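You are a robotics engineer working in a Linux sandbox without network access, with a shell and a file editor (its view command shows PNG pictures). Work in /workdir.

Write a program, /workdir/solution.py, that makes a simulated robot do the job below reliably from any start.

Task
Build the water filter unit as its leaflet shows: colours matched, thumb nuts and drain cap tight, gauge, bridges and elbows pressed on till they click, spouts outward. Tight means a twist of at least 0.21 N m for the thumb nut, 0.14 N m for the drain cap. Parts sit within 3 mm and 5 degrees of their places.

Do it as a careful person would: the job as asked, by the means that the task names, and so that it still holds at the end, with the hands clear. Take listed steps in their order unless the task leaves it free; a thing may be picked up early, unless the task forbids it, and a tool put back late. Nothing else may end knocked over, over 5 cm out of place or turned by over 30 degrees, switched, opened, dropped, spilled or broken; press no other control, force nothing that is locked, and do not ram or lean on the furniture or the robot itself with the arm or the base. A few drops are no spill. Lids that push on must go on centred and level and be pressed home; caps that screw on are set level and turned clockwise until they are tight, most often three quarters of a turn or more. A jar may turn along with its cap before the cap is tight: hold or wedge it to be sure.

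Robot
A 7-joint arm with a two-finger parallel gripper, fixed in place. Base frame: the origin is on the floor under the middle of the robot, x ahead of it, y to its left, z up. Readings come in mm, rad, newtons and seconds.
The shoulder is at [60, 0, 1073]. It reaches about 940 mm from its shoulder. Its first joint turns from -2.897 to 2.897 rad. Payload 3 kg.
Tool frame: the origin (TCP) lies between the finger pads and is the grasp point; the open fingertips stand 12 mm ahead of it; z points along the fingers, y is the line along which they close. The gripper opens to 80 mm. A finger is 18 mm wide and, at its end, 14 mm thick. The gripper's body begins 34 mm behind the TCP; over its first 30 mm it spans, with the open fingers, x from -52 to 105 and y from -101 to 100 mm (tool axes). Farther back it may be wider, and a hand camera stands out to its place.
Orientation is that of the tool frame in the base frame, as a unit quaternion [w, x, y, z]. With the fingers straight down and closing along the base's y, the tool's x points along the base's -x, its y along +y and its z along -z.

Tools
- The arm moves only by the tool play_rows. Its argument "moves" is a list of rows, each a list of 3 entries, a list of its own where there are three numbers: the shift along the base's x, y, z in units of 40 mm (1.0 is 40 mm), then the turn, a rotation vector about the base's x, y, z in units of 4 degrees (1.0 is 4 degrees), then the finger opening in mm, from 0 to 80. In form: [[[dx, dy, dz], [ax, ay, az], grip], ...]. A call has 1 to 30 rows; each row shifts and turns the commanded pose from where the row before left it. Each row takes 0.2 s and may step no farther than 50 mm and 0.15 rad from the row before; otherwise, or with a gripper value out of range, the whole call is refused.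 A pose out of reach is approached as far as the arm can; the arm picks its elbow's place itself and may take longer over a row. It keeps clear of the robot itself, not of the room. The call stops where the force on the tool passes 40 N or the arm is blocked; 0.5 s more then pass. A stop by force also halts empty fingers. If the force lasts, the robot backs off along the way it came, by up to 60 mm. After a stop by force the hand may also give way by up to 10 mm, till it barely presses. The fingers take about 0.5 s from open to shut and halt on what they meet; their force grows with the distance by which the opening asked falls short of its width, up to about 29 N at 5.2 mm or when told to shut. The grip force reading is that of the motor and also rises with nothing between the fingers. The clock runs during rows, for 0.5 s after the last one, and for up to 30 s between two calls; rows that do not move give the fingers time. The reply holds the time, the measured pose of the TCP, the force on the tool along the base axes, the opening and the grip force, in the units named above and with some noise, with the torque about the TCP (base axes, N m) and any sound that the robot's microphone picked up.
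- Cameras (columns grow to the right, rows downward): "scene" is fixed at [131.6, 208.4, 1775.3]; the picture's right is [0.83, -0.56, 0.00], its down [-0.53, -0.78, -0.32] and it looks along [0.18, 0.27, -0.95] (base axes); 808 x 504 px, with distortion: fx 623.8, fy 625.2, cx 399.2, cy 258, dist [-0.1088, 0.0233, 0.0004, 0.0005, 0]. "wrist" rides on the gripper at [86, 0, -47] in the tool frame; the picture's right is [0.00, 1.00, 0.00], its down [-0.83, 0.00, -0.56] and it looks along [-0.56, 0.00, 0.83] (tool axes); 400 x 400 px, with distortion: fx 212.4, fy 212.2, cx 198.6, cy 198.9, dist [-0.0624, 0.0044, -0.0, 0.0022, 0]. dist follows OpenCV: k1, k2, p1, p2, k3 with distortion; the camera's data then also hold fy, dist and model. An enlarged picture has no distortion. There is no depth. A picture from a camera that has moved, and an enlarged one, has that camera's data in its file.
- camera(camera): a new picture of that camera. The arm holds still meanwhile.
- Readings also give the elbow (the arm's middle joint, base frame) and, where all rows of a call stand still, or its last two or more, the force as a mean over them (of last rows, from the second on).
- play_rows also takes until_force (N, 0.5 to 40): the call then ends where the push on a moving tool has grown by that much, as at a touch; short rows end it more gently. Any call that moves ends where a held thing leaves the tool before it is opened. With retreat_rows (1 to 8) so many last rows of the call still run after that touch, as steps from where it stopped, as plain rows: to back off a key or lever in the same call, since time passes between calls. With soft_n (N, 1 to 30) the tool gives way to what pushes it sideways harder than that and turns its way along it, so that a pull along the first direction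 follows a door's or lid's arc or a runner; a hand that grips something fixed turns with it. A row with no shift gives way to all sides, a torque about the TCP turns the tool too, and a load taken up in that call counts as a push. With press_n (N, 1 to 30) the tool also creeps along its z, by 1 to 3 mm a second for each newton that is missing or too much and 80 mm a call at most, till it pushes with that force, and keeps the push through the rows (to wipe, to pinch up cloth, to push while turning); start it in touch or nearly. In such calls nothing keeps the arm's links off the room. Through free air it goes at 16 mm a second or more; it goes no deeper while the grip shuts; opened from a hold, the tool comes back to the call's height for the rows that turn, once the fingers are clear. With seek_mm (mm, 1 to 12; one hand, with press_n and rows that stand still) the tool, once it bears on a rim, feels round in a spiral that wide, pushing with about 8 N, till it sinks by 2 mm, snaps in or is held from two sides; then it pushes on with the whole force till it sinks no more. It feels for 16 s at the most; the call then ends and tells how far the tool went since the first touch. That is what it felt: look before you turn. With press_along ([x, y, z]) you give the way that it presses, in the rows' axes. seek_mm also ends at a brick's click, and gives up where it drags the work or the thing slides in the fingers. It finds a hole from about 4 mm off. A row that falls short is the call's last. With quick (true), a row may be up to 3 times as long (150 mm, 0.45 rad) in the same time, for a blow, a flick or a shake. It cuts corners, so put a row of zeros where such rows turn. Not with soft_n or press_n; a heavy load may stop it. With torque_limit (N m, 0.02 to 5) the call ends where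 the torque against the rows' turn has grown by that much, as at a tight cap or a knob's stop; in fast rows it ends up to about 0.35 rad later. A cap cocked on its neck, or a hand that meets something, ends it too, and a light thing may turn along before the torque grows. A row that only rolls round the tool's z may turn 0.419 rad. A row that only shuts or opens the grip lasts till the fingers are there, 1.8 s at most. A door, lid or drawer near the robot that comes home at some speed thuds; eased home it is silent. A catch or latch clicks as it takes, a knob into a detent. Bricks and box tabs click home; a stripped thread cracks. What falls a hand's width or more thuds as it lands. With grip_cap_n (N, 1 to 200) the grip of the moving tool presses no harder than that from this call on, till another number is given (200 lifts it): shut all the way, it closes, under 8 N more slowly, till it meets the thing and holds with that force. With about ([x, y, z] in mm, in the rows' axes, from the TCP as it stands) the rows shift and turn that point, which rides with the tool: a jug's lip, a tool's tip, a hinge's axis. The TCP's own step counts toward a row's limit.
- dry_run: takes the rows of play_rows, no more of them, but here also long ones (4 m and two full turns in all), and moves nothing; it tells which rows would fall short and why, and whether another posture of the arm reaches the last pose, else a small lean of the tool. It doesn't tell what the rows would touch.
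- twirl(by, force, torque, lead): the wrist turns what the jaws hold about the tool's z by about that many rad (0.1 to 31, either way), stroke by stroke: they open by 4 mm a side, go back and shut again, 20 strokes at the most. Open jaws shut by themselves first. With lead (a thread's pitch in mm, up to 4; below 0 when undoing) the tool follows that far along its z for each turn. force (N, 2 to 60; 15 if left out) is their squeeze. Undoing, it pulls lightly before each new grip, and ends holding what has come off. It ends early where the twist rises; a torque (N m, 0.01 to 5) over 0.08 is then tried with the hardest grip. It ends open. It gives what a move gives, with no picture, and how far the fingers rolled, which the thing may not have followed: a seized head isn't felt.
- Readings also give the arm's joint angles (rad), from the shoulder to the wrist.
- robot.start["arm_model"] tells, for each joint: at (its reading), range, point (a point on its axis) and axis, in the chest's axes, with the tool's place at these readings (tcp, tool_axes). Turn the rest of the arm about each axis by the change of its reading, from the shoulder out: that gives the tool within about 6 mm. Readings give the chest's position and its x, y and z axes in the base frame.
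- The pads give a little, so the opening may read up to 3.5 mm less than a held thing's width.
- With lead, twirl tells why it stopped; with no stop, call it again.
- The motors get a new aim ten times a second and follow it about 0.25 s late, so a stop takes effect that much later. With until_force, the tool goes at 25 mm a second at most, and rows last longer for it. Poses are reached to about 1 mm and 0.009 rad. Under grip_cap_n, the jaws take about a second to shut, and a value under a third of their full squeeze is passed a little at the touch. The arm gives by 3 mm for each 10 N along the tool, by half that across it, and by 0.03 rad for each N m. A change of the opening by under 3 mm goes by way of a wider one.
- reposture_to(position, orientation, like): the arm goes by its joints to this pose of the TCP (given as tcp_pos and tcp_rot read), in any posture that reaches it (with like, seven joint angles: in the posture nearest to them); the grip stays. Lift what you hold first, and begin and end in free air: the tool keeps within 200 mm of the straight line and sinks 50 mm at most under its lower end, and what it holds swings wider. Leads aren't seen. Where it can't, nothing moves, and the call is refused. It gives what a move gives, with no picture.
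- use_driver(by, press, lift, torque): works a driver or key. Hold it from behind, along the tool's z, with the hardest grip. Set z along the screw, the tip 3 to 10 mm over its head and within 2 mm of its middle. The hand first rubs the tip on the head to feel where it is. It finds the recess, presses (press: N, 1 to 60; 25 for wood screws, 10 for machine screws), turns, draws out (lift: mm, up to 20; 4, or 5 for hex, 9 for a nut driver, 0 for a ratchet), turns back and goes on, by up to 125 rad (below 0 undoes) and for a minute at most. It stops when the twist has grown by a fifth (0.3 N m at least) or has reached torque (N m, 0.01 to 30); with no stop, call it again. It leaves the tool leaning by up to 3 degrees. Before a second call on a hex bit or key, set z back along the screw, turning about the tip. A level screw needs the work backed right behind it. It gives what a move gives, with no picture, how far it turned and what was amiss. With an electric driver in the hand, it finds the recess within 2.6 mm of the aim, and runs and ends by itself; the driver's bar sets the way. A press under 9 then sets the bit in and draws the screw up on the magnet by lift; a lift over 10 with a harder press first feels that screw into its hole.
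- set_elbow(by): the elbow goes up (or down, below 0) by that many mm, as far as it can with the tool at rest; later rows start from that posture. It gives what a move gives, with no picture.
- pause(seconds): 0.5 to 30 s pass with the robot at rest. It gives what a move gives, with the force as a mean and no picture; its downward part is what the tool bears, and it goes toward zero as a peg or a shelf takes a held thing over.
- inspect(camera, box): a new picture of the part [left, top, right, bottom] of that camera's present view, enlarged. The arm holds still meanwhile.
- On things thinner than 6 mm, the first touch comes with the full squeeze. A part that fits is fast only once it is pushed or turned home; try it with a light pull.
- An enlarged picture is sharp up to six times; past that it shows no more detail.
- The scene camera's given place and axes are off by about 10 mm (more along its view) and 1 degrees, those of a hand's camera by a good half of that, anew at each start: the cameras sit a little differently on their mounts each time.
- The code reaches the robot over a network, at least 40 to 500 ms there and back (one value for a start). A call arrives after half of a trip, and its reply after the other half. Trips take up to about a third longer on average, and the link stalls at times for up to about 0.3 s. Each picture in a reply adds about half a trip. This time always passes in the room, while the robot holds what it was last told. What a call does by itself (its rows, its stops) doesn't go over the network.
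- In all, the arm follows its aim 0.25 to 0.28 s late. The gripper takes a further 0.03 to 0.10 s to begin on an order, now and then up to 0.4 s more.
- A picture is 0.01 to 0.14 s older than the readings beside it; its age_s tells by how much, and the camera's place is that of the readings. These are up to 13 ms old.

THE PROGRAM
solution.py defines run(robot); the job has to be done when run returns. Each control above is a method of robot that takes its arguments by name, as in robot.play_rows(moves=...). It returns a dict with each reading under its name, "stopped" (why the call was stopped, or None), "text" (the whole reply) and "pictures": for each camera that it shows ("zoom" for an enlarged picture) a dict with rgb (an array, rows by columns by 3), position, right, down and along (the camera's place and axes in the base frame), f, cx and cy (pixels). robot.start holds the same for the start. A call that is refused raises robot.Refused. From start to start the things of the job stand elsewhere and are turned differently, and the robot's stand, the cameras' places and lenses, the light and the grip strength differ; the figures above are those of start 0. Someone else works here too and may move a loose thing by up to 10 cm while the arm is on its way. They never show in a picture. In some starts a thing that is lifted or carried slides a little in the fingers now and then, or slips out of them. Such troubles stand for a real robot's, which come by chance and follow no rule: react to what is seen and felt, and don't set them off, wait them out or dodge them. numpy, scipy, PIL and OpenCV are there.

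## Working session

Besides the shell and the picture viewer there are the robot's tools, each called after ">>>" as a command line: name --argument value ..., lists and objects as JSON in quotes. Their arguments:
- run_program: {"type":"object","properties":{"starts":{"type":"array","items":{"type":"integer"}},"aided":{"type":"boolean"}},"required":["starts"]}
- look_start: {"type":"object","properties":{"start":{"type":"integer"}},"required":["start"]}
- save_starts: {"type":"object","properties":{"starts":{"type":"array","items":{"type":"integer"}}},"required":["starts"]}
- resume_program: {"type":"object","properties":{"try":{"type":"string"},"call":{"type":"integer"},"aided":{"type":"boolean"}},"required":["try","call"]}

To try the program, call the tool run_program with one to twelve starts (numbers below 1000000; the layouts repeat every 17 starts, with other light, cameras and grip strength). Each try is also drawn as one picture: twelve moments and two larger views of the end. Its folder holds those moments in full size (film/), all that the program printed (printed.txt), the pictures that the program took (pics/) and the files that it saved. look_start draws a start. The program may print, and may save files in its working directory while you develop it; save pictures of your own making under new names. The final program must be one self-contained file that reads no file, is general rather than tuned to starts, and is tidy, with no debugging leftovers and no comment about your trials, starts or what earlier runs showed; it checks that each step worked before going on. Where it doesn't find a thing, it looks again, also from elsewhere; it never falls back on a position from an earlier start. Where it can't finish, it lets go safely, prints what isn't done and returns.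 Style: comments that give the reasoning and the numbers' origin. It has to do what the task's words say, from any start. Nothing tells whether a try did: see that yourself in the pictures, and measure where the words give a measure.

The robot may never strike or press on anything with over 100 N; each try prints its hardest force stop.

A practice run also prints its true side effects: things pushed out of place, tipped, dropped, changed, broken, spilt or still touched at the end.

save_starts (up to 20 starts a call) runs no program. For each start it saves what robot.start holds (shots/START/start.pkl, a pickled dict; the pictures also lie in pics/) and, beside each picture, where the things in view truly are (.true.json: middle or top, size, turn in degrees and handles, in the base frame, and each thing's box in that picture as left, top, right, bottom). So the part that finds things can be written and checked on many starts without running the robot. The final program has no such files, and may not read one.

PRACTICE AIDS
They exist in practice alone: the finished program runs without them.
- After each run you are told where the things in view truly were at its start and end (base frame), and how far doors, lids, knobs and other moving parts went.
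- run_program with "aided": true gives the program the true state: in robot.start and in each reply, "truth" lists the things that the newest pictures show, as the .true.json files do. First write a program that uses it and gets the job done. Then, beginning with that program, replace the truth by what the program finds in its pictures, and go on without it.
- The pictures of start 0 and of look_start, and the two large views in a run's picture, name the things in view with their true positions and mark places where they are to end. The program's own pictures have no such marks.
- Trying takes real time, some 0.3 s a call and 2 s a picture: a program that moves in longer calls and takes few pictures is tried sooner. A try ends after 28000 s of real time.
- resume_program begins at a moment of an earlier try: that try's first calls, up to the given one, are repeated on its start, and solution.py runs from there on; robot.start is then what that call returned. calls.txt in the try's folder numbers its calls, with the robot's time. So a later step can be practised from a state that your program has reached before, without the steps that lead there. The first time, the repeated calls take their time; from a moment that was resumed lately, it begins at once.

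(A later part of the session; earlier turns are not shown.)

```bash
cd /workdir && cat src/70_scout.py src/80_job.py
```

```text
# ---------------------------------------------------------------- getting to know the bench

class Scout:
    """Finds the base, the parts and whatever else is in the way."""

    def __init__(self, eyes, pilot):
        self.eyes, self.pilot, self.arm, self.bench = eyes, pilot, pilot.arm, pilot.bench
        self.unsure = []    # guesses at where things that were moved or dropped may be
        self.missed = []    # things that were once taken for gone
        self.sought = []    # the kinds that were still missing after the last search all over the bench
        self.before = None  # a Search in the pictures of the bench as it was at first
        self.yaws = itertools.cycle((-50, 50, 0, -90, 90))

    def look_down_on(self, point, height, yaws=(0,), leans=(-15, -25, -5, 5)):
        """Brings the hand to that height over the bench, or 60 mm more, its camera looking at the point.

        Yaws count in degrees from the arm's own direction; the first that can be reached is taken.
        """
        return self.pilot.visit([
            self.eyes.pose_for(point, hand_axes(self.pilot.bearing(point) + yaw * DEG, lean * DEG), z)
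            for z, yaw, lean in itertools.product(self.bench.level + height + np.array([0, 60]), yaws, leans)])

    def from_three_sides(self, point, height, leans, picture):
        views = [picture() for yaws in ((0, 180), (-80, -50, -110), (80, 50, 110))
                 if self.look_down_on(point, height, yaws, leans)]
        return views or [picture()]

    def search(self, views, thing):
        return Search(views, self.bench.things([thing]), thing.bottom, thing.kind.paints, self.before)

    def locate_base(self):
        """The scene camera shows roughly where the base is, unless the arm is in its way."""
        views = [View(picture) for picture in self.eyes.robot.start["pictures"].values()]
        for view in views:
            view.balance()
        self.arm.fingers(80)
        self.arm.rise(max(self.bench.level + 350 - self.arm.pose.p[2], 0))
        ahead = self.pilot.bearing(self.arm.pose.p)
        for swing in (0, -60, 60, -100, 100):
            if swing:
                yaw = ahead + swing * DEG
                spot = Pose.flat(*self.pilot.chain.shoulder[:2], self.bench.level + 400, yaw)([380, 0, 0])
                self.pilot.visit([Pose(spot, hand_axes(yaw))])
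                views = [self.eyes.scene(), self.eyes.wide()]
            pose = find_base(views, self.bench.level)
            if pose and self.look_down_on(pose.p, 350):
                view = self.eyes.wide()
                view.balance()
                self.eyes.gain = view.gain
                pose = find_base([view], self.bench.level)
                if pose:
                    self.bench.base.pose = pose
                    return
        raise Setback("the base was not found")

    def calibrate(self):
        """Views from all round, and steep and slanted ones, part the camera's errors from the base's."""
        base, views = self.bench.base.pose, []
        for yaws, leans, height in (((0,), (-34, -25, -15), 315), ((-75, -60), (-10, -20, -30), 315),
                                    ((0,), (10, 0), 315), ((50,), (-25, -15, -5), 420),
                                    ((100, 80), (0, -12, -25), 315), ((175, 160), (-20, -30, -40), 315)):
            if self.look_down_on(base(LABEL_SPOTS.mean(0)), height, yaws, leans):
                views += [self.eyes.zoom(base(spot), 45) for spot in LABEL_SPOTS]
        self.bench.base.pose = self.eyes.calibrate(views, base)

    def check_base(self):
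        """Measures the base's place anew from its labels, wherever it has got to."""
        bench = self.bench
        for yaws in ((0, -40, 40), (60, -60, 0), (-60, 0)):
            self.look_down_on(bench.base.pose(LABEL_SPOTS.mean(0)), 350, yaws, (-30, -22, -15))
            rough = find_base([self.eyes.wide()], bench.level) or bench.base.pose
            views = [self.eyes.zoom(rough(spot), 35) for spot in LABEL_SPOTS]
            # The lettering would catch a fit that starts more than 4 mm off.
            starts = [bench.base.pose, find_base(views + [self.eyes.wide()], bench.level) or rough]
            for base in starts:
                x, share = fit(views, BASE.solids, ("red", "blue"), lambda x: base @ Pose.flat(*x[:2], 0, x[2]),
                               np.zeros(3), [5, 5, 0.04], (3, 1.5, 1), bench.hiders([bench.base]))
                if share > 0.8:
                    return bench.move_base(base @ Pose.flat(*x[:2], 0, x[2]))
        raise Setback("the base isn't where it was")

    def tour(self, yaw):
        """Stops at places from which the camera sees the bench all round the base."""
        for aim in ((-290, 130), (-300, -80), (0, -100), (230, -80), (230, 150), (130, 330), (0, 150), (-200, 330)):
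            if self.look_down_on(self.bench.base.pose([*aim, 0]), 370, (yaw, yaw / 2, 0), (-22, -15, -5, 5)):
                yield self.arm.pose

    def survey(self):
        """Finds the parts as they are laid out, and the furniture; gives the pictures."""
        bench, groups = self.bench, []
        for pose in self.tour(0):
            groups.append([self.eyes.wide()])
            # Two steps at right angles let edges of any direction show their parallax.
            for side in (-1, 1):
                self.arm.follow([pose.shifted(pose.R @ [50, side * 35, 0] * [1, 1, 0])])
                groups[-1].append(self.eyes.wide())
        views = sum(groups, [])
        for kind in filter(self.missing, KINDS):
            found = Search(views, bench.things(), bench.level).find(kind, kind.rests[:1], self.near_base)
            bench.loose += [thing for score, thing in found[:self.missing(kind)] if score > SURE]
        # The bench goes on behind the base, where the leaflet stands.
        places = [thing.pose.p for thing in bench.things()] + list(bench.base.pose(grid([-160, 160], 200, 0)))
        bench.area = cv2.convexHull(np.float32(places)[:, :2].copy())
        self.before = Search([group[0] for group in groups], bench.things(), bench.level)
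        points = np.vstack([stereo_points(group, bench.level, self.before.free[group[0]]) for group in groups])
        bench.furniture = furniture_relief(points, bench.base.pose, bench.columns())
        return views

    def near_base(self, place):
        return np.linalg.norm(place - self.bench.base.pose.p) < 560

    def in_open(self, place):
        """The leaflet pictures the parts, and these pictures seem to lie under it."""
        return self.near_base(place) and self.bench.furniture.gaps(np.array([[[*place + 40 * UP, 0]]]))[0] > 0

    def on_unit(self, place):
        return np.all(np.abs(self.bench.base.pose.inv()(place)[:2]) < [170, 70])

    def missing(self, kind):
        return kind.count - sum(thing.kind is kind for thing in self.bench.things())

    def unseen(self, views, things, least):
        """Those of the things whose place is in sight, but shows too little of their paint."""
        scores = [self.search(views, thing).score(thing) for thing in things]
        return [thing for thing, score in zip(things, scores) if score is not None and score < least]

    def take_stock(self, views, before, guesses=()):
        """Forgets the parts that are gone from their places, and finds missing ones however they lie."""
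        bench = self.bench
        for thing in self.unseen(views, bench.loose, 0.3):
            bench.loose.remove(thing)
        for kind in filter(self.missing, KINDS):
            # A guess that is out of sight from here gets a closer look as well.
            found = [(self.search(views, thing).score(thing) or 0.4, thing) for thing in guesses if thing.kind is kind]
            for height in (0, PLATE_TOP, SHOULDER, HEAD_TOP):
                search = Search(views, bench.things(), bench.level + height, kind.paints, before)
                found += search.find(kind, kind.rests, self.on_unit if height > PLATE_TOP else self.in_open)
            tried = []
            for score, thing in sorted(found, key=lambda pair: -pair[0]):
                fresh = all(np.linalg.norm((thing.middle - other)[:2]) > 30 for other in tried)
                if self.missing(kind) and score > 0.3 and fresh and len(tried) < kind.count + 2:
                    tried.append(thing.middle)
                    self.examine(thing)

    def examine(self, rough):
        """Looks closely from three sides at what may be a part, and if it is one, notes how it lies."""
        bench = self.bench
        # Seen steeply, a part's sides mirror the bench and lose their colour.
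        views = self.from_three_sides(rough.middle, 220, (0, -8, -16, -25), lambda: self.eyes.zoom(rough.corners, 25))
        search, under = self.search(views, rough), np.array([[[*rough.middle[:2], 0, 15]]])
        levels = [bench.level] + [column[6] for column in bench.columns() if gaps(under, column[None]) < 0]
        thing, merit = search.posed(rough, np.array(levels))
        # A part that is half covered fits badly, but it gives itself away by being new there.
        if merit > 0.8 or merit > 0.62 and search.novelty(thing) > 0.4:
            if thing.pose.tilt < 8 * DEG:
                thing.pose = Pose.about(thing.middle, swing(thing.pose.R[:, 2], UP)) @ thing.pose
            bench.loose.append(thing)
            # The fingers may brush what it lies against.
            bench.furniture = bench.furniture.without(thing.middle, 40)

    def look_again(self, all_over=False):
        """Looks where something may have changed and, if parts have gone missing, all over the bench."""
        while self.unsure:
            place = np.append(self.unsure[-1].middle[:2], self.bench.level)
            here = [thing for thing in self.unsure if np.linalg.norm((thing.middle - place)[:2]) < 90]
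            self.unsure = [thing for thing in self.unsure if thing not in here]
            self.take_stock(self.from_three_sides(place, 280, (-15, -25, -5, 5), self.eyes.wide), self.before, here)
        # A part may lie among things of its own colour, so the second round discounts nothing.
        for before in (self.before, None):
            if all_over or any(self.missing(kind) for kind in KINDS if kind not in self.sought):
                self.take_stock([self.eyes.wide() for _ in self.tour(next(self.yaws))], before)
                all_over = False
        self.sought = list(filter(self.missing, KINDS))

    def lose(self, thing):
        self.bench.loose.remove(thing)
        self.unsure.append(thing)

    def close_look(self, thing):
        """The part as an enlarged picture shows it, and the share of its outline that fits."""
        search = self.search([self.eyes.zoom(thing.corners, 12)], thing)
        found, share = search.closest(thing)
        if share < 0.7:
            other = search.closest(search.climbed(thing))
            found, share = other if other[1] > share + 0.1 else (found, share)
        return found, share

    def review(self, held=()):
        """Checks that the loose parts round the hand are still where they were; held ones hide them."""
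        view = self.eyes.wide()
        view.hiders += held
        # Glare can make a part seem gone from one side, so none is taken for gone twice at a place.
        near = [thing for thing in self.bench.loose if np.linalg.norm((thing.middle - view.tool.p)[:2]) < 200
                and all(np.linalg.norm(thing.middle - other.middle) > 8 for other in self.missed)]
        for thing in self.unseen([view], near, 0.25):
            found, share = self.close_look(thing)
            if share < 0.55 or np.linalg.norm(found.middle - thing.middle) > 8:
                self.missed.append(thing)
                self.lose(thing)
                raise Setback(f"the {thing.kind.name} has been moved")

    def pinpoint(self, thing):
        """Measures a loose part's place from close by; a plan holds only if it is about as expected."""
        found, share = self.close_look(thing)
        if share < 0.5:
            self.lose(thing)
            raise Setback(f"the {thing.kind.name} isn't where it was")
        turned = wrap(rotvec(found.pose.R @ thing.pose.R.T)[2], thing.period or 2 * np.pi)
        shift = np.linalg.norm(found.middle - thing.middle)
        thing.pose = Pose.about(found.middle, (turned - rotvec(found.pose.R @ thing.pose.R.T)[2]) * UP) @ found.pose
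        if shift > 10 or abs(turned) > 12 * DEG:
            raise Setback(f"the {thing.kind.name} stands otherwise than it seemed")

    def socket_colours(self, views):
        """The cartridges' colours from IN to OUT; black is the socket that shows none of the others."""
        around = np.arange(24) * np.pi / 12
        rim = np.column_stack([25 * np.cos(around), 25 * np.sin(around), np.full(24, SOCKET_TOP)])
        votes = {}
        for x, colour in itertools.product(SOCKET_XS, CARTRIDGES):
            points = self.bench.base.pose(rim + [x, ROW_Y, 0])
            votes[x, colour] = colour in HUES and sum(
                likeness(view.sample(uv[None]), colour).mean()
                for view in views for uv in [view.project(points)] if view.inside(uv).all())
        colours = max(itertools.permutations(CARTRIDGES),
                      key=lambda order: sum(votes[pair] for pair in zip(SOCKET_XS, order)))
        for socket, colour in zip(SOCKETS, colours):
            socket.colour = colour
        return colours
# ---------------------------------------------------------------- the job

# How much may go by without a part being fitted: a move counts 1, a setback 4, a dead end 14.
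PATIENCE = 45


class Job:
    def __init__(self, robot):
        self.arm = Arm(robot)
        self.bench = Bench(self.arm.chain.shoulder)
        self.pilot = Pilot(self.arm, self.bench)
        self.scout, self.planner = Scout(Eyes(robot, self.arm), self.pilot), Planner(self.pilot)
        self.hand = Hand(self.scout)
        self.fitter = Fitter(self.hand)
        self.steps, self.patience = None, PATIENCE

    def prepare(self):
        self.scout.locate_base()
        self.scout.calibrate()
        self.steps = leaflet(self.scout.socket_colours(self.scout.survey()))
        self.scout.look_again()

    def advance(self):
        self.patience -= 1
        move = self.planner.next_move(self.steps)
        if not move:
            self.patience -= 9
            self.scout.look_again(all_over=True)
            raise Setback("no way to go on")
        self.carry_out(move)
        if self.scout.unsure:
            self.scout.look_again()

    def carry_out(self, move):
        hand, reach = self.hand, move.pick
        try:
            if not hand.held:
                hand.take(move)
            if move.stroke:
                reach = move.stroke.start
                hand.rake(move.stroke)
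            reach = move.place
            if not move.step:
                return hand.set_down(move)
            self.fitter.fit(move)
        except Setback:
            self.pilot.spurned.append(reach.tool)
            self.scout.unsure.append(move.thing)
            raise
        self.patience = PATIENCE
        self.steps[0].remove(move.step)
        group_done = not self.steps[0]
        self.steps = [group for group in self.steps if group]
        # Tightening may turn the base.
        if group_done or move.step.kind.twist:
            self.scout.check_base()

    def recover(self):
        """Empties the hand and looks at what has become of things."""
        hand = self.hand
        self.planner.checked.clear()
        hand.back_off()
        if hand.held:
            move = self.planner.putting_down(hand.origin, Grip(hand.held.pose.inv(), hand.width, 0))
            self.carry_out(move)
            self.scout.unsure.append(Thing(move.thing.kind, move.goal))
        if self.steps is not None:
            self.scout.check_base()
            self.scout.look_again()

    def work(self):
        shaken = False
        while self.steps != [] and self.patience > 0:
            try:
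                if shaken:
                    self.recover()
                shaken = False
                self.advance() if self.steps else self.prepare()
            except Setback as setback:
                print("Setback:", setback)
                self.patience, shaken = self.patience - 4, True

    def leave(self):
        """Lets go of what is still held, lifts the hand clear and tells what isn't done."""
        self.hand.back_off()
        if self.hand.held:
            self.hand.touch_down()
        self.arm.rise(max(self.bench.level + 300 - self.arm.pose.p[2], 0))
        left = ["all of it"] if self.steps is None else [step.kind.name for group in self.steps for step in group]
        left += self.fitter.flaws
        print("Not done: " + ", ".join(left) if left else "Done: the filter unit is built.")


def run(robot):
    job = Job(robot)
    job.work()
    job.leave()
```

```bash
cd /workdir && cat src/72_hands.py dev/wrap.py dev/x_drop.py
```

```text
# ---------------------------------------------------------------- handling the parts

class Hand:
    """Takes a part, keeps track of how it sits in the fingers, and sets it down."""

    def __init__(self, scout):
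        self.scout, self.pilot = scout, scout.pilot
        self.arm, self.eyes, self.bench = scout.arm, scout.eyes, scout.bench
        self.held = None    # a Thing, placed in the tool's frame
        self.origin = None  # the same part where it was taken from
        self.width = 0

    @property
    def load(self):
        """Balls round what is held."""
        corners = self.held.corners if self.held else np.zeros((0, 3))
        return np.append(corners, np.full((len(corners), 1), 2), 1)

    @property
    def carried(self):
        return Thing(self.held.kind, self.arm.pose @ self.held.pose)

    def holds(self):
        """Whether the fingers are shut on something; a ring's 7.8 mm may read as 4.3."""
        return self.arm.grip == 0 and self.arm.width > 3

    def check_holds(self):
        if not self.holds():
            raise Setback(f"the {self.held.kind.name} slipped out")

    def come_over(self, tool, q, height):
        """Comes to a pose that much higher than the tool's, or to one over all loose parts."""
        lowest = np.min(self.load[:, :3] @ tool.R[2], initial=-FINGERTIP)
        self.pilot.travel(tool, q, max(height, self.bench.level + OVERHEAD - tool.p[2] - lowest), self.load)

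    def lower(self, goal, *settling):
        """Goes down to the goal, feeling for anything in the way."""
        over = Pose((*goal.p[:2], self.arm.pose.p[2]), goal.R)
        if not (self.arm.follow([over, goal.raised(2)], 15, until_force=3.5) and self.arm.settle(goal, *settling)):
            raise Setback("something was in the way")

    def grasp(self, move):
        arm, thing, pick = self.arm, move.thing, move.pick
        # Of the poses in which the part looks the same, this is the one that the grip refers to.
        hold = move.grip.pose @ Pose((0, pick.sweep, 0))
        thing.pose = pick.tool @ hold.inv()
        # The fingers spread only where the plan has room for that.
        arm.fingers(min(arm.grip, pick.opening))
        self.come_over(pick.tool, pick.q, 50)
        arm.fingers(pick.opening)
        self.scout.review()
        # The last look is taken with the fingertips just over the part.
        self.lower(pick.tool.raised(max(thing.top - pick.tool.p[2] + 20, 5)), 1.5)
        self.scout.pinpoint(thing)
        self.lower(thing.pose @ hold, 0.8)
        arm.fingers(0)
        # The pads give by up to 3.5 mm; a fallen part may shift as they shut.
        if not (move.grip.width - 4.5 if thing.stands else 3) < arm.width < move.grip.width + 2:
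            arm.fingers(pick.opening)
            raise Setback(f"the fingers missed the {thing.kind.name}")
        self.width = arm.width

    def take(self, move):
        arm, thing = self.arm, move.thing
        self.grasp(move)
        arm.rest()
        # Shutting has centred the part between the pads, and squared it with them.
        grip = thing.pose @ move.grip.pose
        side = arm.pose.R[:, 1] * [1, 1, 0]
        twist = rotvec(arm.pose.R @ grip.R.T)[2]
        squared = Pose(grip.p + side * (side @ (arm.pose.p - grip.p)), turn(twist * UP) @ grip.R)
        self.origin = Thing(thing.kind, squared @ move.grip.pose.inv())
        self.bench.loose.remove(thing)
        self.held = Thing(thing.kind, arm.pose.inv() @ self.origin.pose)
        # A slow start lets the part settle in the pads. The heaviest weighs 2.2 N.
        if not (arm.rise(10, 5, until_force=9) and self.holds()):
            raise Setback(f"the {thing.kind.name} didn't come up")

    def check_hold(self):
        """Follows a part that has slid in the pads: mostly downward, hardly across or round their axis."""
        self.check_holds()
        kind, held = self.held.kind, self.held.pose
        view = self.eyes.zoom(self.carried.corners, 12)
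        down = unit(-view.tool.R[2] * [1, 0, 1])
        # A slide along the line of sight doesn't show.
        if abs(unit(self.held.middle - self.eyes.mount.p) @ down) > 0.85:
            return

        def slid(x):
            across = np.cross([0, 1, 0], down)
            return Pose(x[0] * across + x[1] * down, turn([0, x[2], 0])) @ held @ Pose.flat(0, 0, 0, x[3])

        # An elbow can turn in the pads, which shows if its spout is on the camera's side.
        prior = [0.5, 3, 0.02, 0.05 * (kind in ELBOWS.values() and held.R[0, 0] > 0.5)]
        x, share = max((fit([view], kind.solids, kind.paints, lambda x: view.tool @ slid(x), [0, start, 0, 0], prior,
                            (3, 1.5, 1, 0.8), self.bench.hiders()) for start in (0, 4, 8, 12, -4)),
                       key=lambda found: found[1] - 0.012 * abs(found[0][1]))
        # The picture tells a slide to about 2 mm and 3 or 4 degrees; the grasp itself is known better than that.
        moved = share > 0.5 and (abs(x[1]) > 2.6 or abs(x[2]) > 3.5 * DEG)
        self.held.pose = slid(x * [moved, moved, moved, share > 0.6 and abs(x[3]) > 4.5 * DEG])

    def open(self):
        self.arm.fingers(self.width + RELEASE + 1.5)

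    def let_go(self):
        """Opens and rises clear of the part; gives it as it was let go."""
        thing, self.held = self.carried, None
        self.open()
        self.arm.rise(max(thing.top - self.arm.pose.p[2] + 22, 5), 8)
        return thing

    def touch_down(self):
        """Lowers the held part, feeling for the bench or whatever else is under it, and lets go."""
        self.arm.rise(min(self.bench.level + 14 - self.carried.bottom, 0), 5, until_force=2)
        if not self.arm.state["stopped"]:
            hand = in_frames(HAND_BALLS, *stacked([self.arm.pose]))[0]
            room = np.min(hand[:, 2] - hand[:, 3]) - self.bench.level
            self.arm.rise(-min(22, room - 6), 1, until_force=2)
        return self.let_go()

    def set_down(self, move):
        """Puts the held part on the bench."""
        self.come_over(move.place.tool, move.place.q, 30)
        self.scout.review(self.carried.hiders)
        self.check_hold()
        # An unseen slide may have let the part down by 12 mm.
        tool = move.goal @ self.held.pose.inv() if move.thing.stands else move.place.tool
        self.lower(tool.raised(14), 1.5)
        thing = self.touch_down().settled(np.array([self.bench.level]))
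        (self.bench.loose if move.thing.stands else self.scout.unsure).append(thing)

    def back_off(self):
        """Draws back from whatever went wrong. What is stuck is left there, what is gone will be looked for."""
        arm, unsure = self.arm, self.scout.unsure
        # Under 10 N, even a weak grip doesn't slide off.
        free = arm.rise(35, 4, until_force=9)
        if self.held and not self.holds():
            # A drop is noticed late, so the part may lie anywhere along its way.
            way = (arm.pose.p - self.origin.middle) * [1, 1, 0]
            unsure += [Thing(self.held.kind, self.origin.pose.shifted(share * way)) for share in (0, 1, 0.5)]
            self.held = None
        elif self.held and not free:
            unsure.append(self.let_go())

    def rake(self, stroke):
        """Pushes a part along the bench with the foot of the held cartridge."""
        arm, foot = self.arm, stroke.start.tool @ stroke.grip.pose.inv()
        self.come_over(stroke.start.tool, stroke.start.q, 50)
        self.scout.review(self.carried.hiders)
        self.check_hold()
        self.lower(foot.raised(12) @ self.held.pose.inv(), 1.5)
        # The cartridge may have slid in the pads, so the bench is felt for.
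        arm.rise(-13 - SKIM, 1, until_force=2)
        arm.rise(SKIM + 0.5, 2)
        if not arm.follow([arm.pose.shifted(stroke.way)], 5, until_force=5):
            self.scout.lose(stroke.thing)
            raise Setback(f"the {stroke.thing.kind.name} wouldn't slide")
        stroke.thing.pose = stroke.moved
        self.scout.lose(stroke.thing)
        arm.follow([arm.pose.shifted(-RUN_UP * unit(stroke.way))], 5)


class Fitter:
    """Puts the held part on its seat and makes it fast."""

    def __init__(self, hand):
        self.hand, self.scout, self.pilot = hand, hand.scout, hand.pilot
        self.arm, self.eyes, self.bench = hand.arm, hand.eyes, hand.bench
        self.flaws = []  # what is on its seat, but not as it should be

    def aim(self, step, seat):
        """The seat as a close look at what carries it shows it."""
        bench = self.bench
        host = next(thing for thing in bench.things() if thing.kind is step.host)
        mouth = seat.p + (bench.level + step.mouth - seat.p[2]) * UP
        view = self.eyes.zoom(mouth, 50)

        def shift(x):
            return Pose.about(mouth, x[2] * UP).shifted([x[0], x[1], 0])

        x, share = fit([view], host.kind.solids, host.kind.paints, lambda x: shift(x) @ host.pose, np.zeros(3),
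                       [1.5, 1.5, 0.003], (3, 1.5, 0.8, 0.6), bench.hiders([host]) + self.hand.carried.hiders)
        if share < 0.33 or np.linalg.norm(x[:2]) > 4:
            raise Setback(f"the {step.kind.name}'s seat isn't where it was")
        return shift(x) @ seat if share > 0.55 else seat

    def fit(self, move):
        hand, step, seat, q = self.hand, move.step, move.goal, move.place.q
        kind, depth = step.kind, step.mouth - step.seat.p[2]
        if kind.twist:
            start, stroke = self.pilot.widest_roll(move.place.tool, q, move.place.opening, max(move.place.cost, 0.5))
            seat, q = seat @ Pose.flat(0, 0, 0, -start), q + start * np.eye(7)[6]
        hand.come_over(seat @ hand.held.pose.inv(), q, depth + 30)
        hand.lower(seat.raised(depth + 28) @ hand.held.pose.inv(), 1.5)
        hand.check_hold()
        if kind is not HEAD:
            seat = self.aim(step, seat)
        holes = hand.held.pose(grid({HEAD: POST_XS, BRIDGE: (-16, 16)}.get(kind, 0), 0, 0))
        hand.lower(seat.raised(depth + 3) @ hand.held.pose.inv(), 0.6, holes)
        clicks = self.arm.clicks
        self.enter(kind, seat, depth)
        if kind.twist:
            self.screw(kind, seat, q, stroke)
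        elif step.clicks:
            self.snap(kind, seat, clicks)
        else:
            self.push(kind, seat)
        tool, thing = self.arm.pose, Thing(kind, seat)
        hand.let_go()
        if kind in ELBOWS.values():
            self.align(thing, tool)
        self.bench.fitted.append(thing)
        if not (kind.twist or step.clicks):
            self.verify(thing)

    def short(self, seat):
        return self.hand.carried.pose.p[2] - seat.p[2]

    def stuck(self, seat, height):
        """Whether the part is more than that over its seat, even if it has slid in the pads."""
        if self.short(seat) > height:
            self.hand.check_hold()
        return self.short(seat) > height

    def press(self, force, rows, **how):
        self.arm.stand(rows, press_n=force, press_along=[0, 0, -1], **how)
        self.hand.check_holds()

    def enter(self, kind, seat, depth):
        """Gets the part's hole over its peg, or its foot into its socket."""
        # A light press goes by about 2 mm a row; a hard one would go faster, and land with a knock.
        self.press(4, 5 + int(np.clip(self.short(seat) / 1.7, 0, 25)))
        for _ in range(2):
            if self.short(seat) > depth - 3.5:
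                self.press(6 if kind.twist else 9, 10, seek_mm=4)
        if self.stuck(seat, depth - 3):
            raise Setback(f"the {kind.name} didn't find its seat")

    def push(self, kind, seat):
        for force in (7, 7, 10, 13, 16):
            self.press(force, 7)
            if self.short(seat) < 1.5:
                return
        if self.stuck(seat, 5):
            raise Setback(f"the {kind.name} stuck {self.short(seat):.0f} mm over its seat")

    def resists(self):
        """Whether the part stays put under a light pull."""
        self.press(1, 5)
        return not self.arm.rise(4, 0.5, until_force=5) and self.hand.holds()

    def snap(self, kind, seat, clicks):
        """A firm push follows the click, and grows while there is none."""
        for force in (9, 13, 18, 18):
            self.press(force, 7)
            if self.arm.clicks > clicks:
                return
            # The push also bends the arm sideways, by 0.15 mm a newton, which cants the part.
            self.arm.play([(np.array(self.arm.state["force"]) * [0.2, 0.2, 0], np.zeros(3))])
        # The microphone may have missed it.
        if self.stuck(seat, 2) or not self.resists():
            raise Setback(f"the {kind.name} didn't click")

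    def verify(self, thing):
        """Parts that neither click nor get tight are seen to sit on their seats, if need be from another side."""
        for yaw in (None, 0, 70, -70):
            if yaw is None or self.scout.look_down_on(thing.middle, 290, [yaw], (0, -10)):
                x, share = fit([self.eyes.zoom(thing.corners, 12)], thing.kind.solids, thing.kind.paints,
                               thing.pose.shifted, np.zeros(3), [0.7, 0.7, 5], (4, 2, 1, 0.8),
                               self.bench.hiders([thing]))
                if share > 0.42 and x[2] < 3:
                    return
        self.bench.fitted.remove(thing)
        self.scout.unsure.append(thing)
        raise Setback(f"the {thing.kind.name} doesn't sit on its seat")

    def align(self, thing, tool):
        """An elbow whose spout is seen to be askew is taken again, turned, which pops it loose, and pressed anew."""
        arm, hand, seat = self.arm, self.hand, thing.pose
        for _ in range(3):
            x, share = fit([self.eyes.zoom(thing.corners, 12)], thing.kind.solids, thing.kind.paints,
                           lambda x: seat @ Pose.flat(*x), np.zeros(4), [1, 1, 1, 0.3], (5, 3, 1.5, 0.8),
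                           self.bench.hiders())
            # Of the 5 degrees allowed, 1.5 are left for the picture's error.
            if share < 0.6 or abs(x[3]) < 3.5 * DEG:
                return
            hand.lower(tool, 0.8)
            arm.fingers(0)
            hand.held = Thing(thing.kind, arm.pose.inv() @ seat @ Pose.flat(0, 0, 0, x[3]))
            # The pads yield by some degrees before it comes loose, so it is turned too far and back.
            self.roll(seat.p, x[3] + np.sign(x[3]) * 8 * DEG, 2 * DEG)
            self.roll(seat.p, -np.sign(x[3]) * 8 * DEG, 2 * DEG)
            self.snap(thing.kind, seat, arm.clicks)
            hand.let_go()
        self.flaws.append(f"the {thing.kind.name} may point askew")

    def roll(self, axis, angle, pace, **how):
        """Turns the hand clockwise about the upright through axis, by pace rad a row."""
        tool, rows = self.arm.pose, int(abs(angle) / pace) + 1
        return self.arm.follow([Pose.about(axis, -angle * (i + 1) / rows * UP) @ tool for i in range(rows)], **how)

    def screw(self, kind, seat, q, stroke):
        arm, hand, twists = self.arm, self.hand, []
        regrip = Pose(seat.p + (kind.grips[0] + 1) * UP, (seat @ hand.held.pose.inv()).R)

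        def turned():
            # The last joint does most of the roll, so it tells which turn the hand is in.
            rolled = arm.q[6] - q[6]
            return rolled + wrap(rotvec(regrip.R @ arm.pose.R.T)[2] - rolled)

        # A nut takes six turns, the cap three.
        for _ in range(int(20 * np.pi / stroke) + 3):
            free = self.roll(seat.p, stroke - turned(), 0.13, press_n=2, torque_limit=0.1)
            if not free and self.tighten(kind, seat, stroke - turned(), twists):
                return
            hand.open()
            self.roll(seat.p, -turned(), 0.13)
            arm.settle(regrip, 1)
            arm.fingers(0)
            hand.check_holds()
        if not self.resists():
            raise Setback(f"the {kind.name} didn't take its thread")
        self.flaws.append(f"a {kind.name} didn't get tight")

    def tighten(self, kind, seat, room, twists):
        """Turns on in small steps till the twist is well over the one asked for; twists gathers the excess."""
        for _ in range(int(min(room, 60 * DEG) / (2.5 * DEG))):
            self.roll(seat.p, 2.5 * DEG, 1.3 * DEG)
            twists.append(self.arm.state["torque"][2] - kind.twist)
            # Readings scatter by 0.03 N m; from about 0.4 N m on, the base turns along.
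            if twists[-1] > 0.16 or np.sum(np.greater(twists, 0.08)) > 1:
                return True
        # A weak grip skips over the flutes before that.
        return len(twists) >= 24 and np.percentile(twists[-24:], 75) > 0.03
# ======== development wrapper (never part of the final file)
import pickle as _pickle, traceback as _tb, time as _time, sys as _sys, os as _os, glob as _glob
np.set_printoptions(precision=2, suppress=True, linewidth=170)
DEV = {'cl': [], 'calls': [], 'fits': [], 'marks': []}
_KN = {k.name: k for k in KINDS + [BASE]}
_print, _out = print, open('dev.txt', 'w')
def print(*a, **k):
    if a and re.match('Setback|Not done|Done|\ncpu|\nCRASH', str(a[0])):
        _print('[%d]' % _n(), *[str(x).strip() for x in a]); _print('\n**[%d]' % _n(), *a, file=_out, flush=True, end='')
    else: _print(*a, **k, file=_out, flush=True)
def _v(a, n=1): return '(' + ','.join('%.*f' % (n, x) for x in a) + ')'
def _n(): return len(DEV['calls']) - 1
class _Spy:
    def __init__(s, robot):
        s._r = robot; s.start = robot.start; s.Refused = robot.Refused
        s._log('start', {}, robot.start)
    def _log(s, name, kw, r):
        r = dict(r)
        if r.get('pictures'):
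            r['pictures'] = {k: {**p, 'rgb': cv2.imencode('.png', np.ascontiguousarray(p['rgb']))[1]} for k, p in r['pictures'].items()}
        f = _sys._getframe(2); where = []
        while f and len(where) < 9:
            where.append(f.f_code.co_name); f = f.f_back
        DEV['calls'].append((name, kw, r, where))
    def __getattr__(s, name):
        def f(**kw):
            try: r = getattr(s._r, name)(**kw)
            except s.Refused as e:
                print('   REFUSED', name, str(e)[:200]); DEV['calls'].append((name, kw, {'refused': str(e)}, [])); raise
            s._log(name, kw, r)
            notes = [l for l in r['text'].split('\n') if re.search('heard|leant|blocked|left the|slid', l) and 'as far along' not in l and l != 'heard: snap']
            if 'seek_mm' in kw: print(' SEEK', end='')
            if r.get('stopped') and not re.search('as much as was asked|amount asked|it sank and bears', r['stopped']): notes.append(r['stopped'])
            if notes: print(' !![%d %s]' % (_n(), name[:6]), *[n[:110] for n in dict.fromkeys(notes)], end='')
            return r
        return f
_fit0 = fit
def fit(views, solids, paints, pose_of, start, prior, *a, **k):
    x, share = _fit0(views, solids, paints, pose_of, start, prior, *a, **k)
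    names = []; f = _sys._getframe(1)
    while f and len(names) < 4: names.append(f.f_code.co_name); f = f.f_back
    who = 'hold' if 'check_hold' in names else 'exam' if 'examine' in names else names[0]
    if len(views) <= 3 and 'find' not in names:
        hid = a[1] if len(a) > 1 else ()
        try: P, N, C = outline(views[0], placed(solids, pose_of(x)) + views[0].near(np.vstack([s.points for s in placed(solids, pose_of(x))]), list(hid) + views[0].hiders, 20), paints); uv = views[0].project(P)
        except Exception: uv = np.zeros((0, 2))
        tag = {'refined': 'pin', 'check_base': 'base', 'verify': 'ver'}.get(who, who)
        if tag == 'hold': DEV['hold'].append((_n(), tag, x, share, uv))
        elif 'closest' in names: DEV['cl'].append((_n(), tag, x, share, uv))
        elif tag != 'exam':
            DEV['fits'].append((_n(), tag, x, share, uv))
            print(' %s%s%.2f' % (tag, _v(x if tag == 'ver' else list(x[:2]) + [a for a in x[-1:] / DEG if abs(a) > .25]), share), end='')
    return x, share
def _truth(thing, T):
    mid = thing.middle
    t = min(T, key=lambda t: np.linalg.norm(t['centre'] - mid) + 99 * (thing.kind.name.split()[-1] not in t['name']))
    return t, t['centre'] - mid
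_T = lambda t: (t.kind.name, t.pose.p, t.pose.R)
_check_hold = Hand.check_hold
def _check_hold2(h):
    DEV['hold'] = []; before = h.held.pose; was = _T(h.held); _check_hold(h)
    DEV.setdefault('holds', []).append((_n(), was, [_T(t) for t in h.bench.things()], 'check_hold'))
    if DEV['hold']:
        r = max(DEV['hold'], key=lambda r: r[3] - .012 * abs(r[2][1])); DEV['fits'].append(r); x = r[2]
        print(' hold%s%.2f%s' % (_v([x[0], x[1]] + [a for a in x[2:] / DEG if a]), r[3], '*APPLIED' * bool(np.abs(before.p - h.held.pose.p).max() > .5)), end='')
    else: print(' hold-skip', end='')
    T = DEV['calls'][-1][2].get('truth')
    if T:
        t, d = _truth(h.carried, T)
        if 40 > np.linalg.norm(d) and (np.linalg.norm(d) > 2.2 or abs(t['tilt'] - h.carried.pose.tilt / DEG) > 1.5): print(' TRUE%s t%s' % (_v(d), t['tilt']), end='')
Hand.check_hold = _check_hold2
_close_look = Scout.close_look
def _close_look2(s, thing):
    DEV['cl'] = []; found, share = _close_look(s, thing); DEV['fits'].append(max(DEV['cl'], key=lambda r: r[3]))
    print(' pin%s%.2f' % (_v(list((found.middle - thing.middle)[:2]) + [a for a in [rotvec(found.pose.R @ thing.pose.R.T)[2] / DEG] if abs(a) > .25]), share), end=''); return found, share
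Scout.close_look = _close_look2
_examine, _posed = Scout.examine, Search.posed
def _posed2(s, *a):
    r = _posed(s, *a); DEV['posed'] = r; DEV['sc'] = s.score(r[0]); DEV['nov'] = s.novelty(r[0]); return r
def _examine2(s, rough):
    n = len(s.bench.loose); _examine(s, rough); Bi = s.bench.base.pose.inv(); T = DEV['calls'][-1][2].get('truth')
    t, m = DEV.pop('posed')
    print('\n  #%d exam %s%s t%.0f ->' % (_n(), rough.kind.name, _v(Bi(rough.middle), 0), rough.pose.tilt / DEG), '%s t%.0f m%.2f sc%.2f new%.2f %s' % (_v(Bi(t.middle), 0), t.pose.tilt / DEG, m, DEV['sc'] or 0, DEV['nov'], 'YES' if len(s.bench.loose) > n else 'no'), end='')
    if T:
        t, d = _truth(t, T); print(' TRUE%s t%s' % (_v(d), t['tilt']), end='')
Scout.examine, Search.posed = _examine2, _posed2
_stock = Scout.take_stock
def _stock2(s, views, *a):
    m = [k.name for k in KINDS if s.missing(k)]; _stock(s, views, *a); n = [k.name for k in KINDS if s.missing(k)]
    if m or n or len(views) > 3: print('\n#%d survey' % _n(), len(views), m, '->', n, end='')
Scout.take_stock = _stock2
_survey = Scout.survey
def _survey2(s):
    r = _survey(s); DEV['before'] = [(v.rgb, v.given.p, v.given.R, v.pose.p, v.pose.R, v.tool.p, v.tool.R) for v in s.before.free]
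    DEV['first'] = [_T(t) for t in s.bench.things()]; return r
Scout.survey = _survey2
def _state(job):
    b, e, p = job.bench, job.scout.eyes, job.planner
    T = lambda t: (t.kind.name, t.pose.p, t.pose.R)
    colours = job.__dict__.get('_colours')
    return dict(base=T(b.base), loose=[T(t) for t in b.loose], fitted=[T(t) for t in b.fitted], area=b.area,
                furniture=(b.furniture.frame.p, b.furniture.frame.R, b.furniture.tops),
                eyes=dict(fix=e.fix, offset=e.offset, gain=e.gain), mount=(e.mount.p, e.mount.R), lens=DEV['lens'], start=DEV['start'],
                steps=[[(s.kind.name, s.seat.p, s.seat.R, s.mouth, s.host.name) for s in g] for g in job.steps], time=job.arm.state['time_s'], call=_n(), q=job.arm.q)
def _restore(job, D):
    b, e = job.bench, job.scout.eyes
    T = lambda t: Thing(_KN[t[0]], Pose(t[1], t[2]))
    b.base, b.loose, b.fitted, b.area = T(D['base']), [T(t) for t in D['loose']], [T(t) for t in D['fitted']], D['area']
    b.furniture = Relief(Pose(*D['furniture'][:2]), D['furniture'][2])
    for sock, c in zip(SOCKETS, ('orange', 'black', 'teal', 'green')): sock.colour = c
    e.__dict__.update(D['eyes']); e.mount = Pose(*D['mount'])
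    L = _pickle.load(open('/workdir/dev/resume_before.pkl', 'rb')); views = []
    for rgb, gp, gR, p, R, tp, tR in L['before']:
        v = View({**DEV['lens'], 'rgb': rgb}); v.given, v.pose, v.tool = Pose(gp, gR), Pose(p, R), Pose(tp, tR)
        v.hiders = placed(finger_solids(80), v.tool, hide=True); v.balance(e.gain); views.append(v)
    job.scout.before = Search(views, [T(t) for t in L['first']], b.level); DEV['before'], DEV['first'] = L['before'], L['first']
    job.steps = [[Step(_KN[k], Pose(p, R), m, _KN[h]) for k, p, R, m, h in g] for g in D['steps']]
_advance, _carry, _init = Job.advance, Job.carry_out, Job.__init__
def _advance2(job):
    DEV['marks'].append(_state(job)); _advance(job)
def _carry2(job, m):
    Bi = job.bench.base.pose.inv()
    print('\n#%d %s%s%s c%.1f L%d s%.1f%s' % (_n(), m.thing.kind.name + ' FALLEN' * (not m.thing.stands), _v(Bi(m.thing.pose.p)[:2], 0), '' if m.step else '>' + _v(Bi(m.goal.p)[:2], 0), m.cost, 180.5 - m.pick.tool.tilt / DEG, m.pick.q[2], ' SW' * bool(m.pick.sweep)), end='')
    if m.stroke: k = m.stroke; print(' RAKE %s%s>%s c%.1f L%d slant%d' % (k.thing.kind.name, _v(Bi(k.thing.pose.p)[:2], 0), _v(Bi(k.moved.p)[:2], 0), k.cost, 180.5 - k.start.tool.tilt / DEG, .5 + (k.start.tool @ k.grip.pose.inv()).tilt / DEG), end='')
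    DEV['move'] = m; _carry(job, m)
def _init2(job, robot):
    found = None
    if robot.start['time_s'] > 0:
        files = _glob.glob('/workdir/dev/resume.pkl'); pass
        found = min(_pickle.load(open(files[0], 'rb')), key=lambda D: np.abs(D['q'] - robot.start['joint angles']).max())
        print('mark', found['call'], np.abs(found['q'] - robot.start['joint angles']).max())
        robot.start = {**robot.start, 'pictures': {'wrist': found['lens']}, 'arm_model': found['start']['arm_model']}
    DEV['lens'] = robot.start['pictures']['wrist']; DEV['start'] = {k: v for k, v in robot.start.items() if k not in ('pictures', 'truth')}
    _init(job, robot); DEV['job'] = job
    if found: _restore(job, found); DEV['survey'] = found['eyes']
Job.advance, Job.carry_out, Job.__init__ = _advance2, _carry2, _init2
_tighten, _let_go = Fitter.tighten, Hand.let_go
def _let_go2(h):
    m = DEV['move']
    if m.step and 'fit' == _sys._getframe(1).f_code.co_name: print(' end%s' % _v(h.bench.base.pose.R.T @ (h.carried.pose.p - _sys._getframe(1).f_locals['seat'].p)), end='')
    return _let_go(h)
Hand.let_go = _let_go2
def _tighten2(f, *a):
    n = _n(); r = _tighten(f, *a)
    print(' T%s%s' % (_v([c[2]['torque'][2] * 100 for c in DEV['calls'][n:] if 'torque' in c[2]], 0), r), end=''); return r
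Fitter.tighten = _tighten2
_run = run
def run(robot):
    t0 = _time.process_time()
    try: _run(_Spy(robot))
    except Exception: print('\nCRASH ' + ' < '.join('%s:%d' % (f.name, f.lineno) for f in _tb.extract_tb(_sys.exc_info()[2])[::-1][:6]), repr(_sys.exc_info()[1]))
    finally:
        DEV.pop('move', 0); job = DEV.pop('job'); e = job.scout.eyes; DEV['survey'] = dict(fix=e.fix, offset=e.offset, gain=e.gain, base=(job.bench.base.pose.p, job.bench.base.pose.R))
        _pickle.dump(DEV['marks'], open('marks.pkl', 'wb'))
        _pickle.dump(DEV, open('log.pkl', 'wb')); import resource; print('\ncpu %.0f s, rss %d, calls %d, pictures %d' % (_time.process_time() - t0, resource.getrusage(0).ru_maxrss // 1024, len(DEV['calls']), sum(bool(c[2].get('pictures')) for c in DEV['calls'])))
# dev only: lets parts fall on purpose, to practise the recovery
_adv = Job.advance
DROPS = {'todo': None, 'n': 0}
def _adv2(job):
    b, arm = job.bench, job.arm
    rng = DROPS.setdefault('rng', np.random.default_rng(int(abs(DEV['start']['joint angles'][0]) * 1e4) + SEED))
    if DROPS['todo'] is None:
        DROPS['todo'] = ['cartridge'] + list(rng.permutation(['gauge', 'cap', 'bridge', 'nut', 'ring', 'elbow']))[:NDROP - 1]
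    trouble = any(not t.stands for t in b.loose) or any(job.scout.missing(k) for k in KINDS)
    if trouble and DROPS['n'] < 7:
        DROPS['n'] += 1; return _adv(job)
    if trouble: print('\n** GAVE UP', end=''); job.patience = 0; return
    if not DROPS['todo']: print('\n** ALL RIGHTED', end=''); job.patience = 0; return
    DEV['marks'].append(_state(job)); job.patience = PATIENCE; DROPS['n'] = 0
    name = DROPS['todo'].pop(0)
    moves = [job.planner.taking(t) for t in b.loose if t.kind.name.endswith(name)]
    m = cheapest(moves)
    if m.cost > 1: return
    DEV['move'] = m; print('\n** #%d DROPPING' % _n(), m.thing.kind.name, _v(b.base.pose.inv()(m.thing.middle), 0), end='')
    job.hand.take(m)
    tall = name == 'cartridge'; arm.rise(25 if tall else 130); pose = arm.pose
    for _ in range(60):
        spin = pose.R[:, 1] * rng.choice([-1, 1]) * (rng.uniform(18, 25) if tall else rng.uniform(30, 60)) * DEG
        goal = Pose(pose.p, turn(spin) @ pose.R); q, ok = arm.chain.solve(*stacked([goal]), arm.q, drift=True)
        if ok[0] and job.pilot.room(job.pilot.balls(q, 60), b.columns(), 20)[0] > 8:
            if not tall or job.pilot.room(np.insert((goal @ job.hand.held.pose)(m.thing.kind.corners), 3, 0, 1)[None], b.columns(), 9)[0] > 3: arm.follow([goal]); break
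    arm.fingers(arm.width + 30); arm.rise(40); arm.follow([Pose(arm.pose.p, pose.R)]); arm.fingers(0)
    job.scout.unsure.append(m.thing)
    raise Setback('dropped on purpose')
Job.advance = _adv2
SEED, NDROP = 0, 4
```

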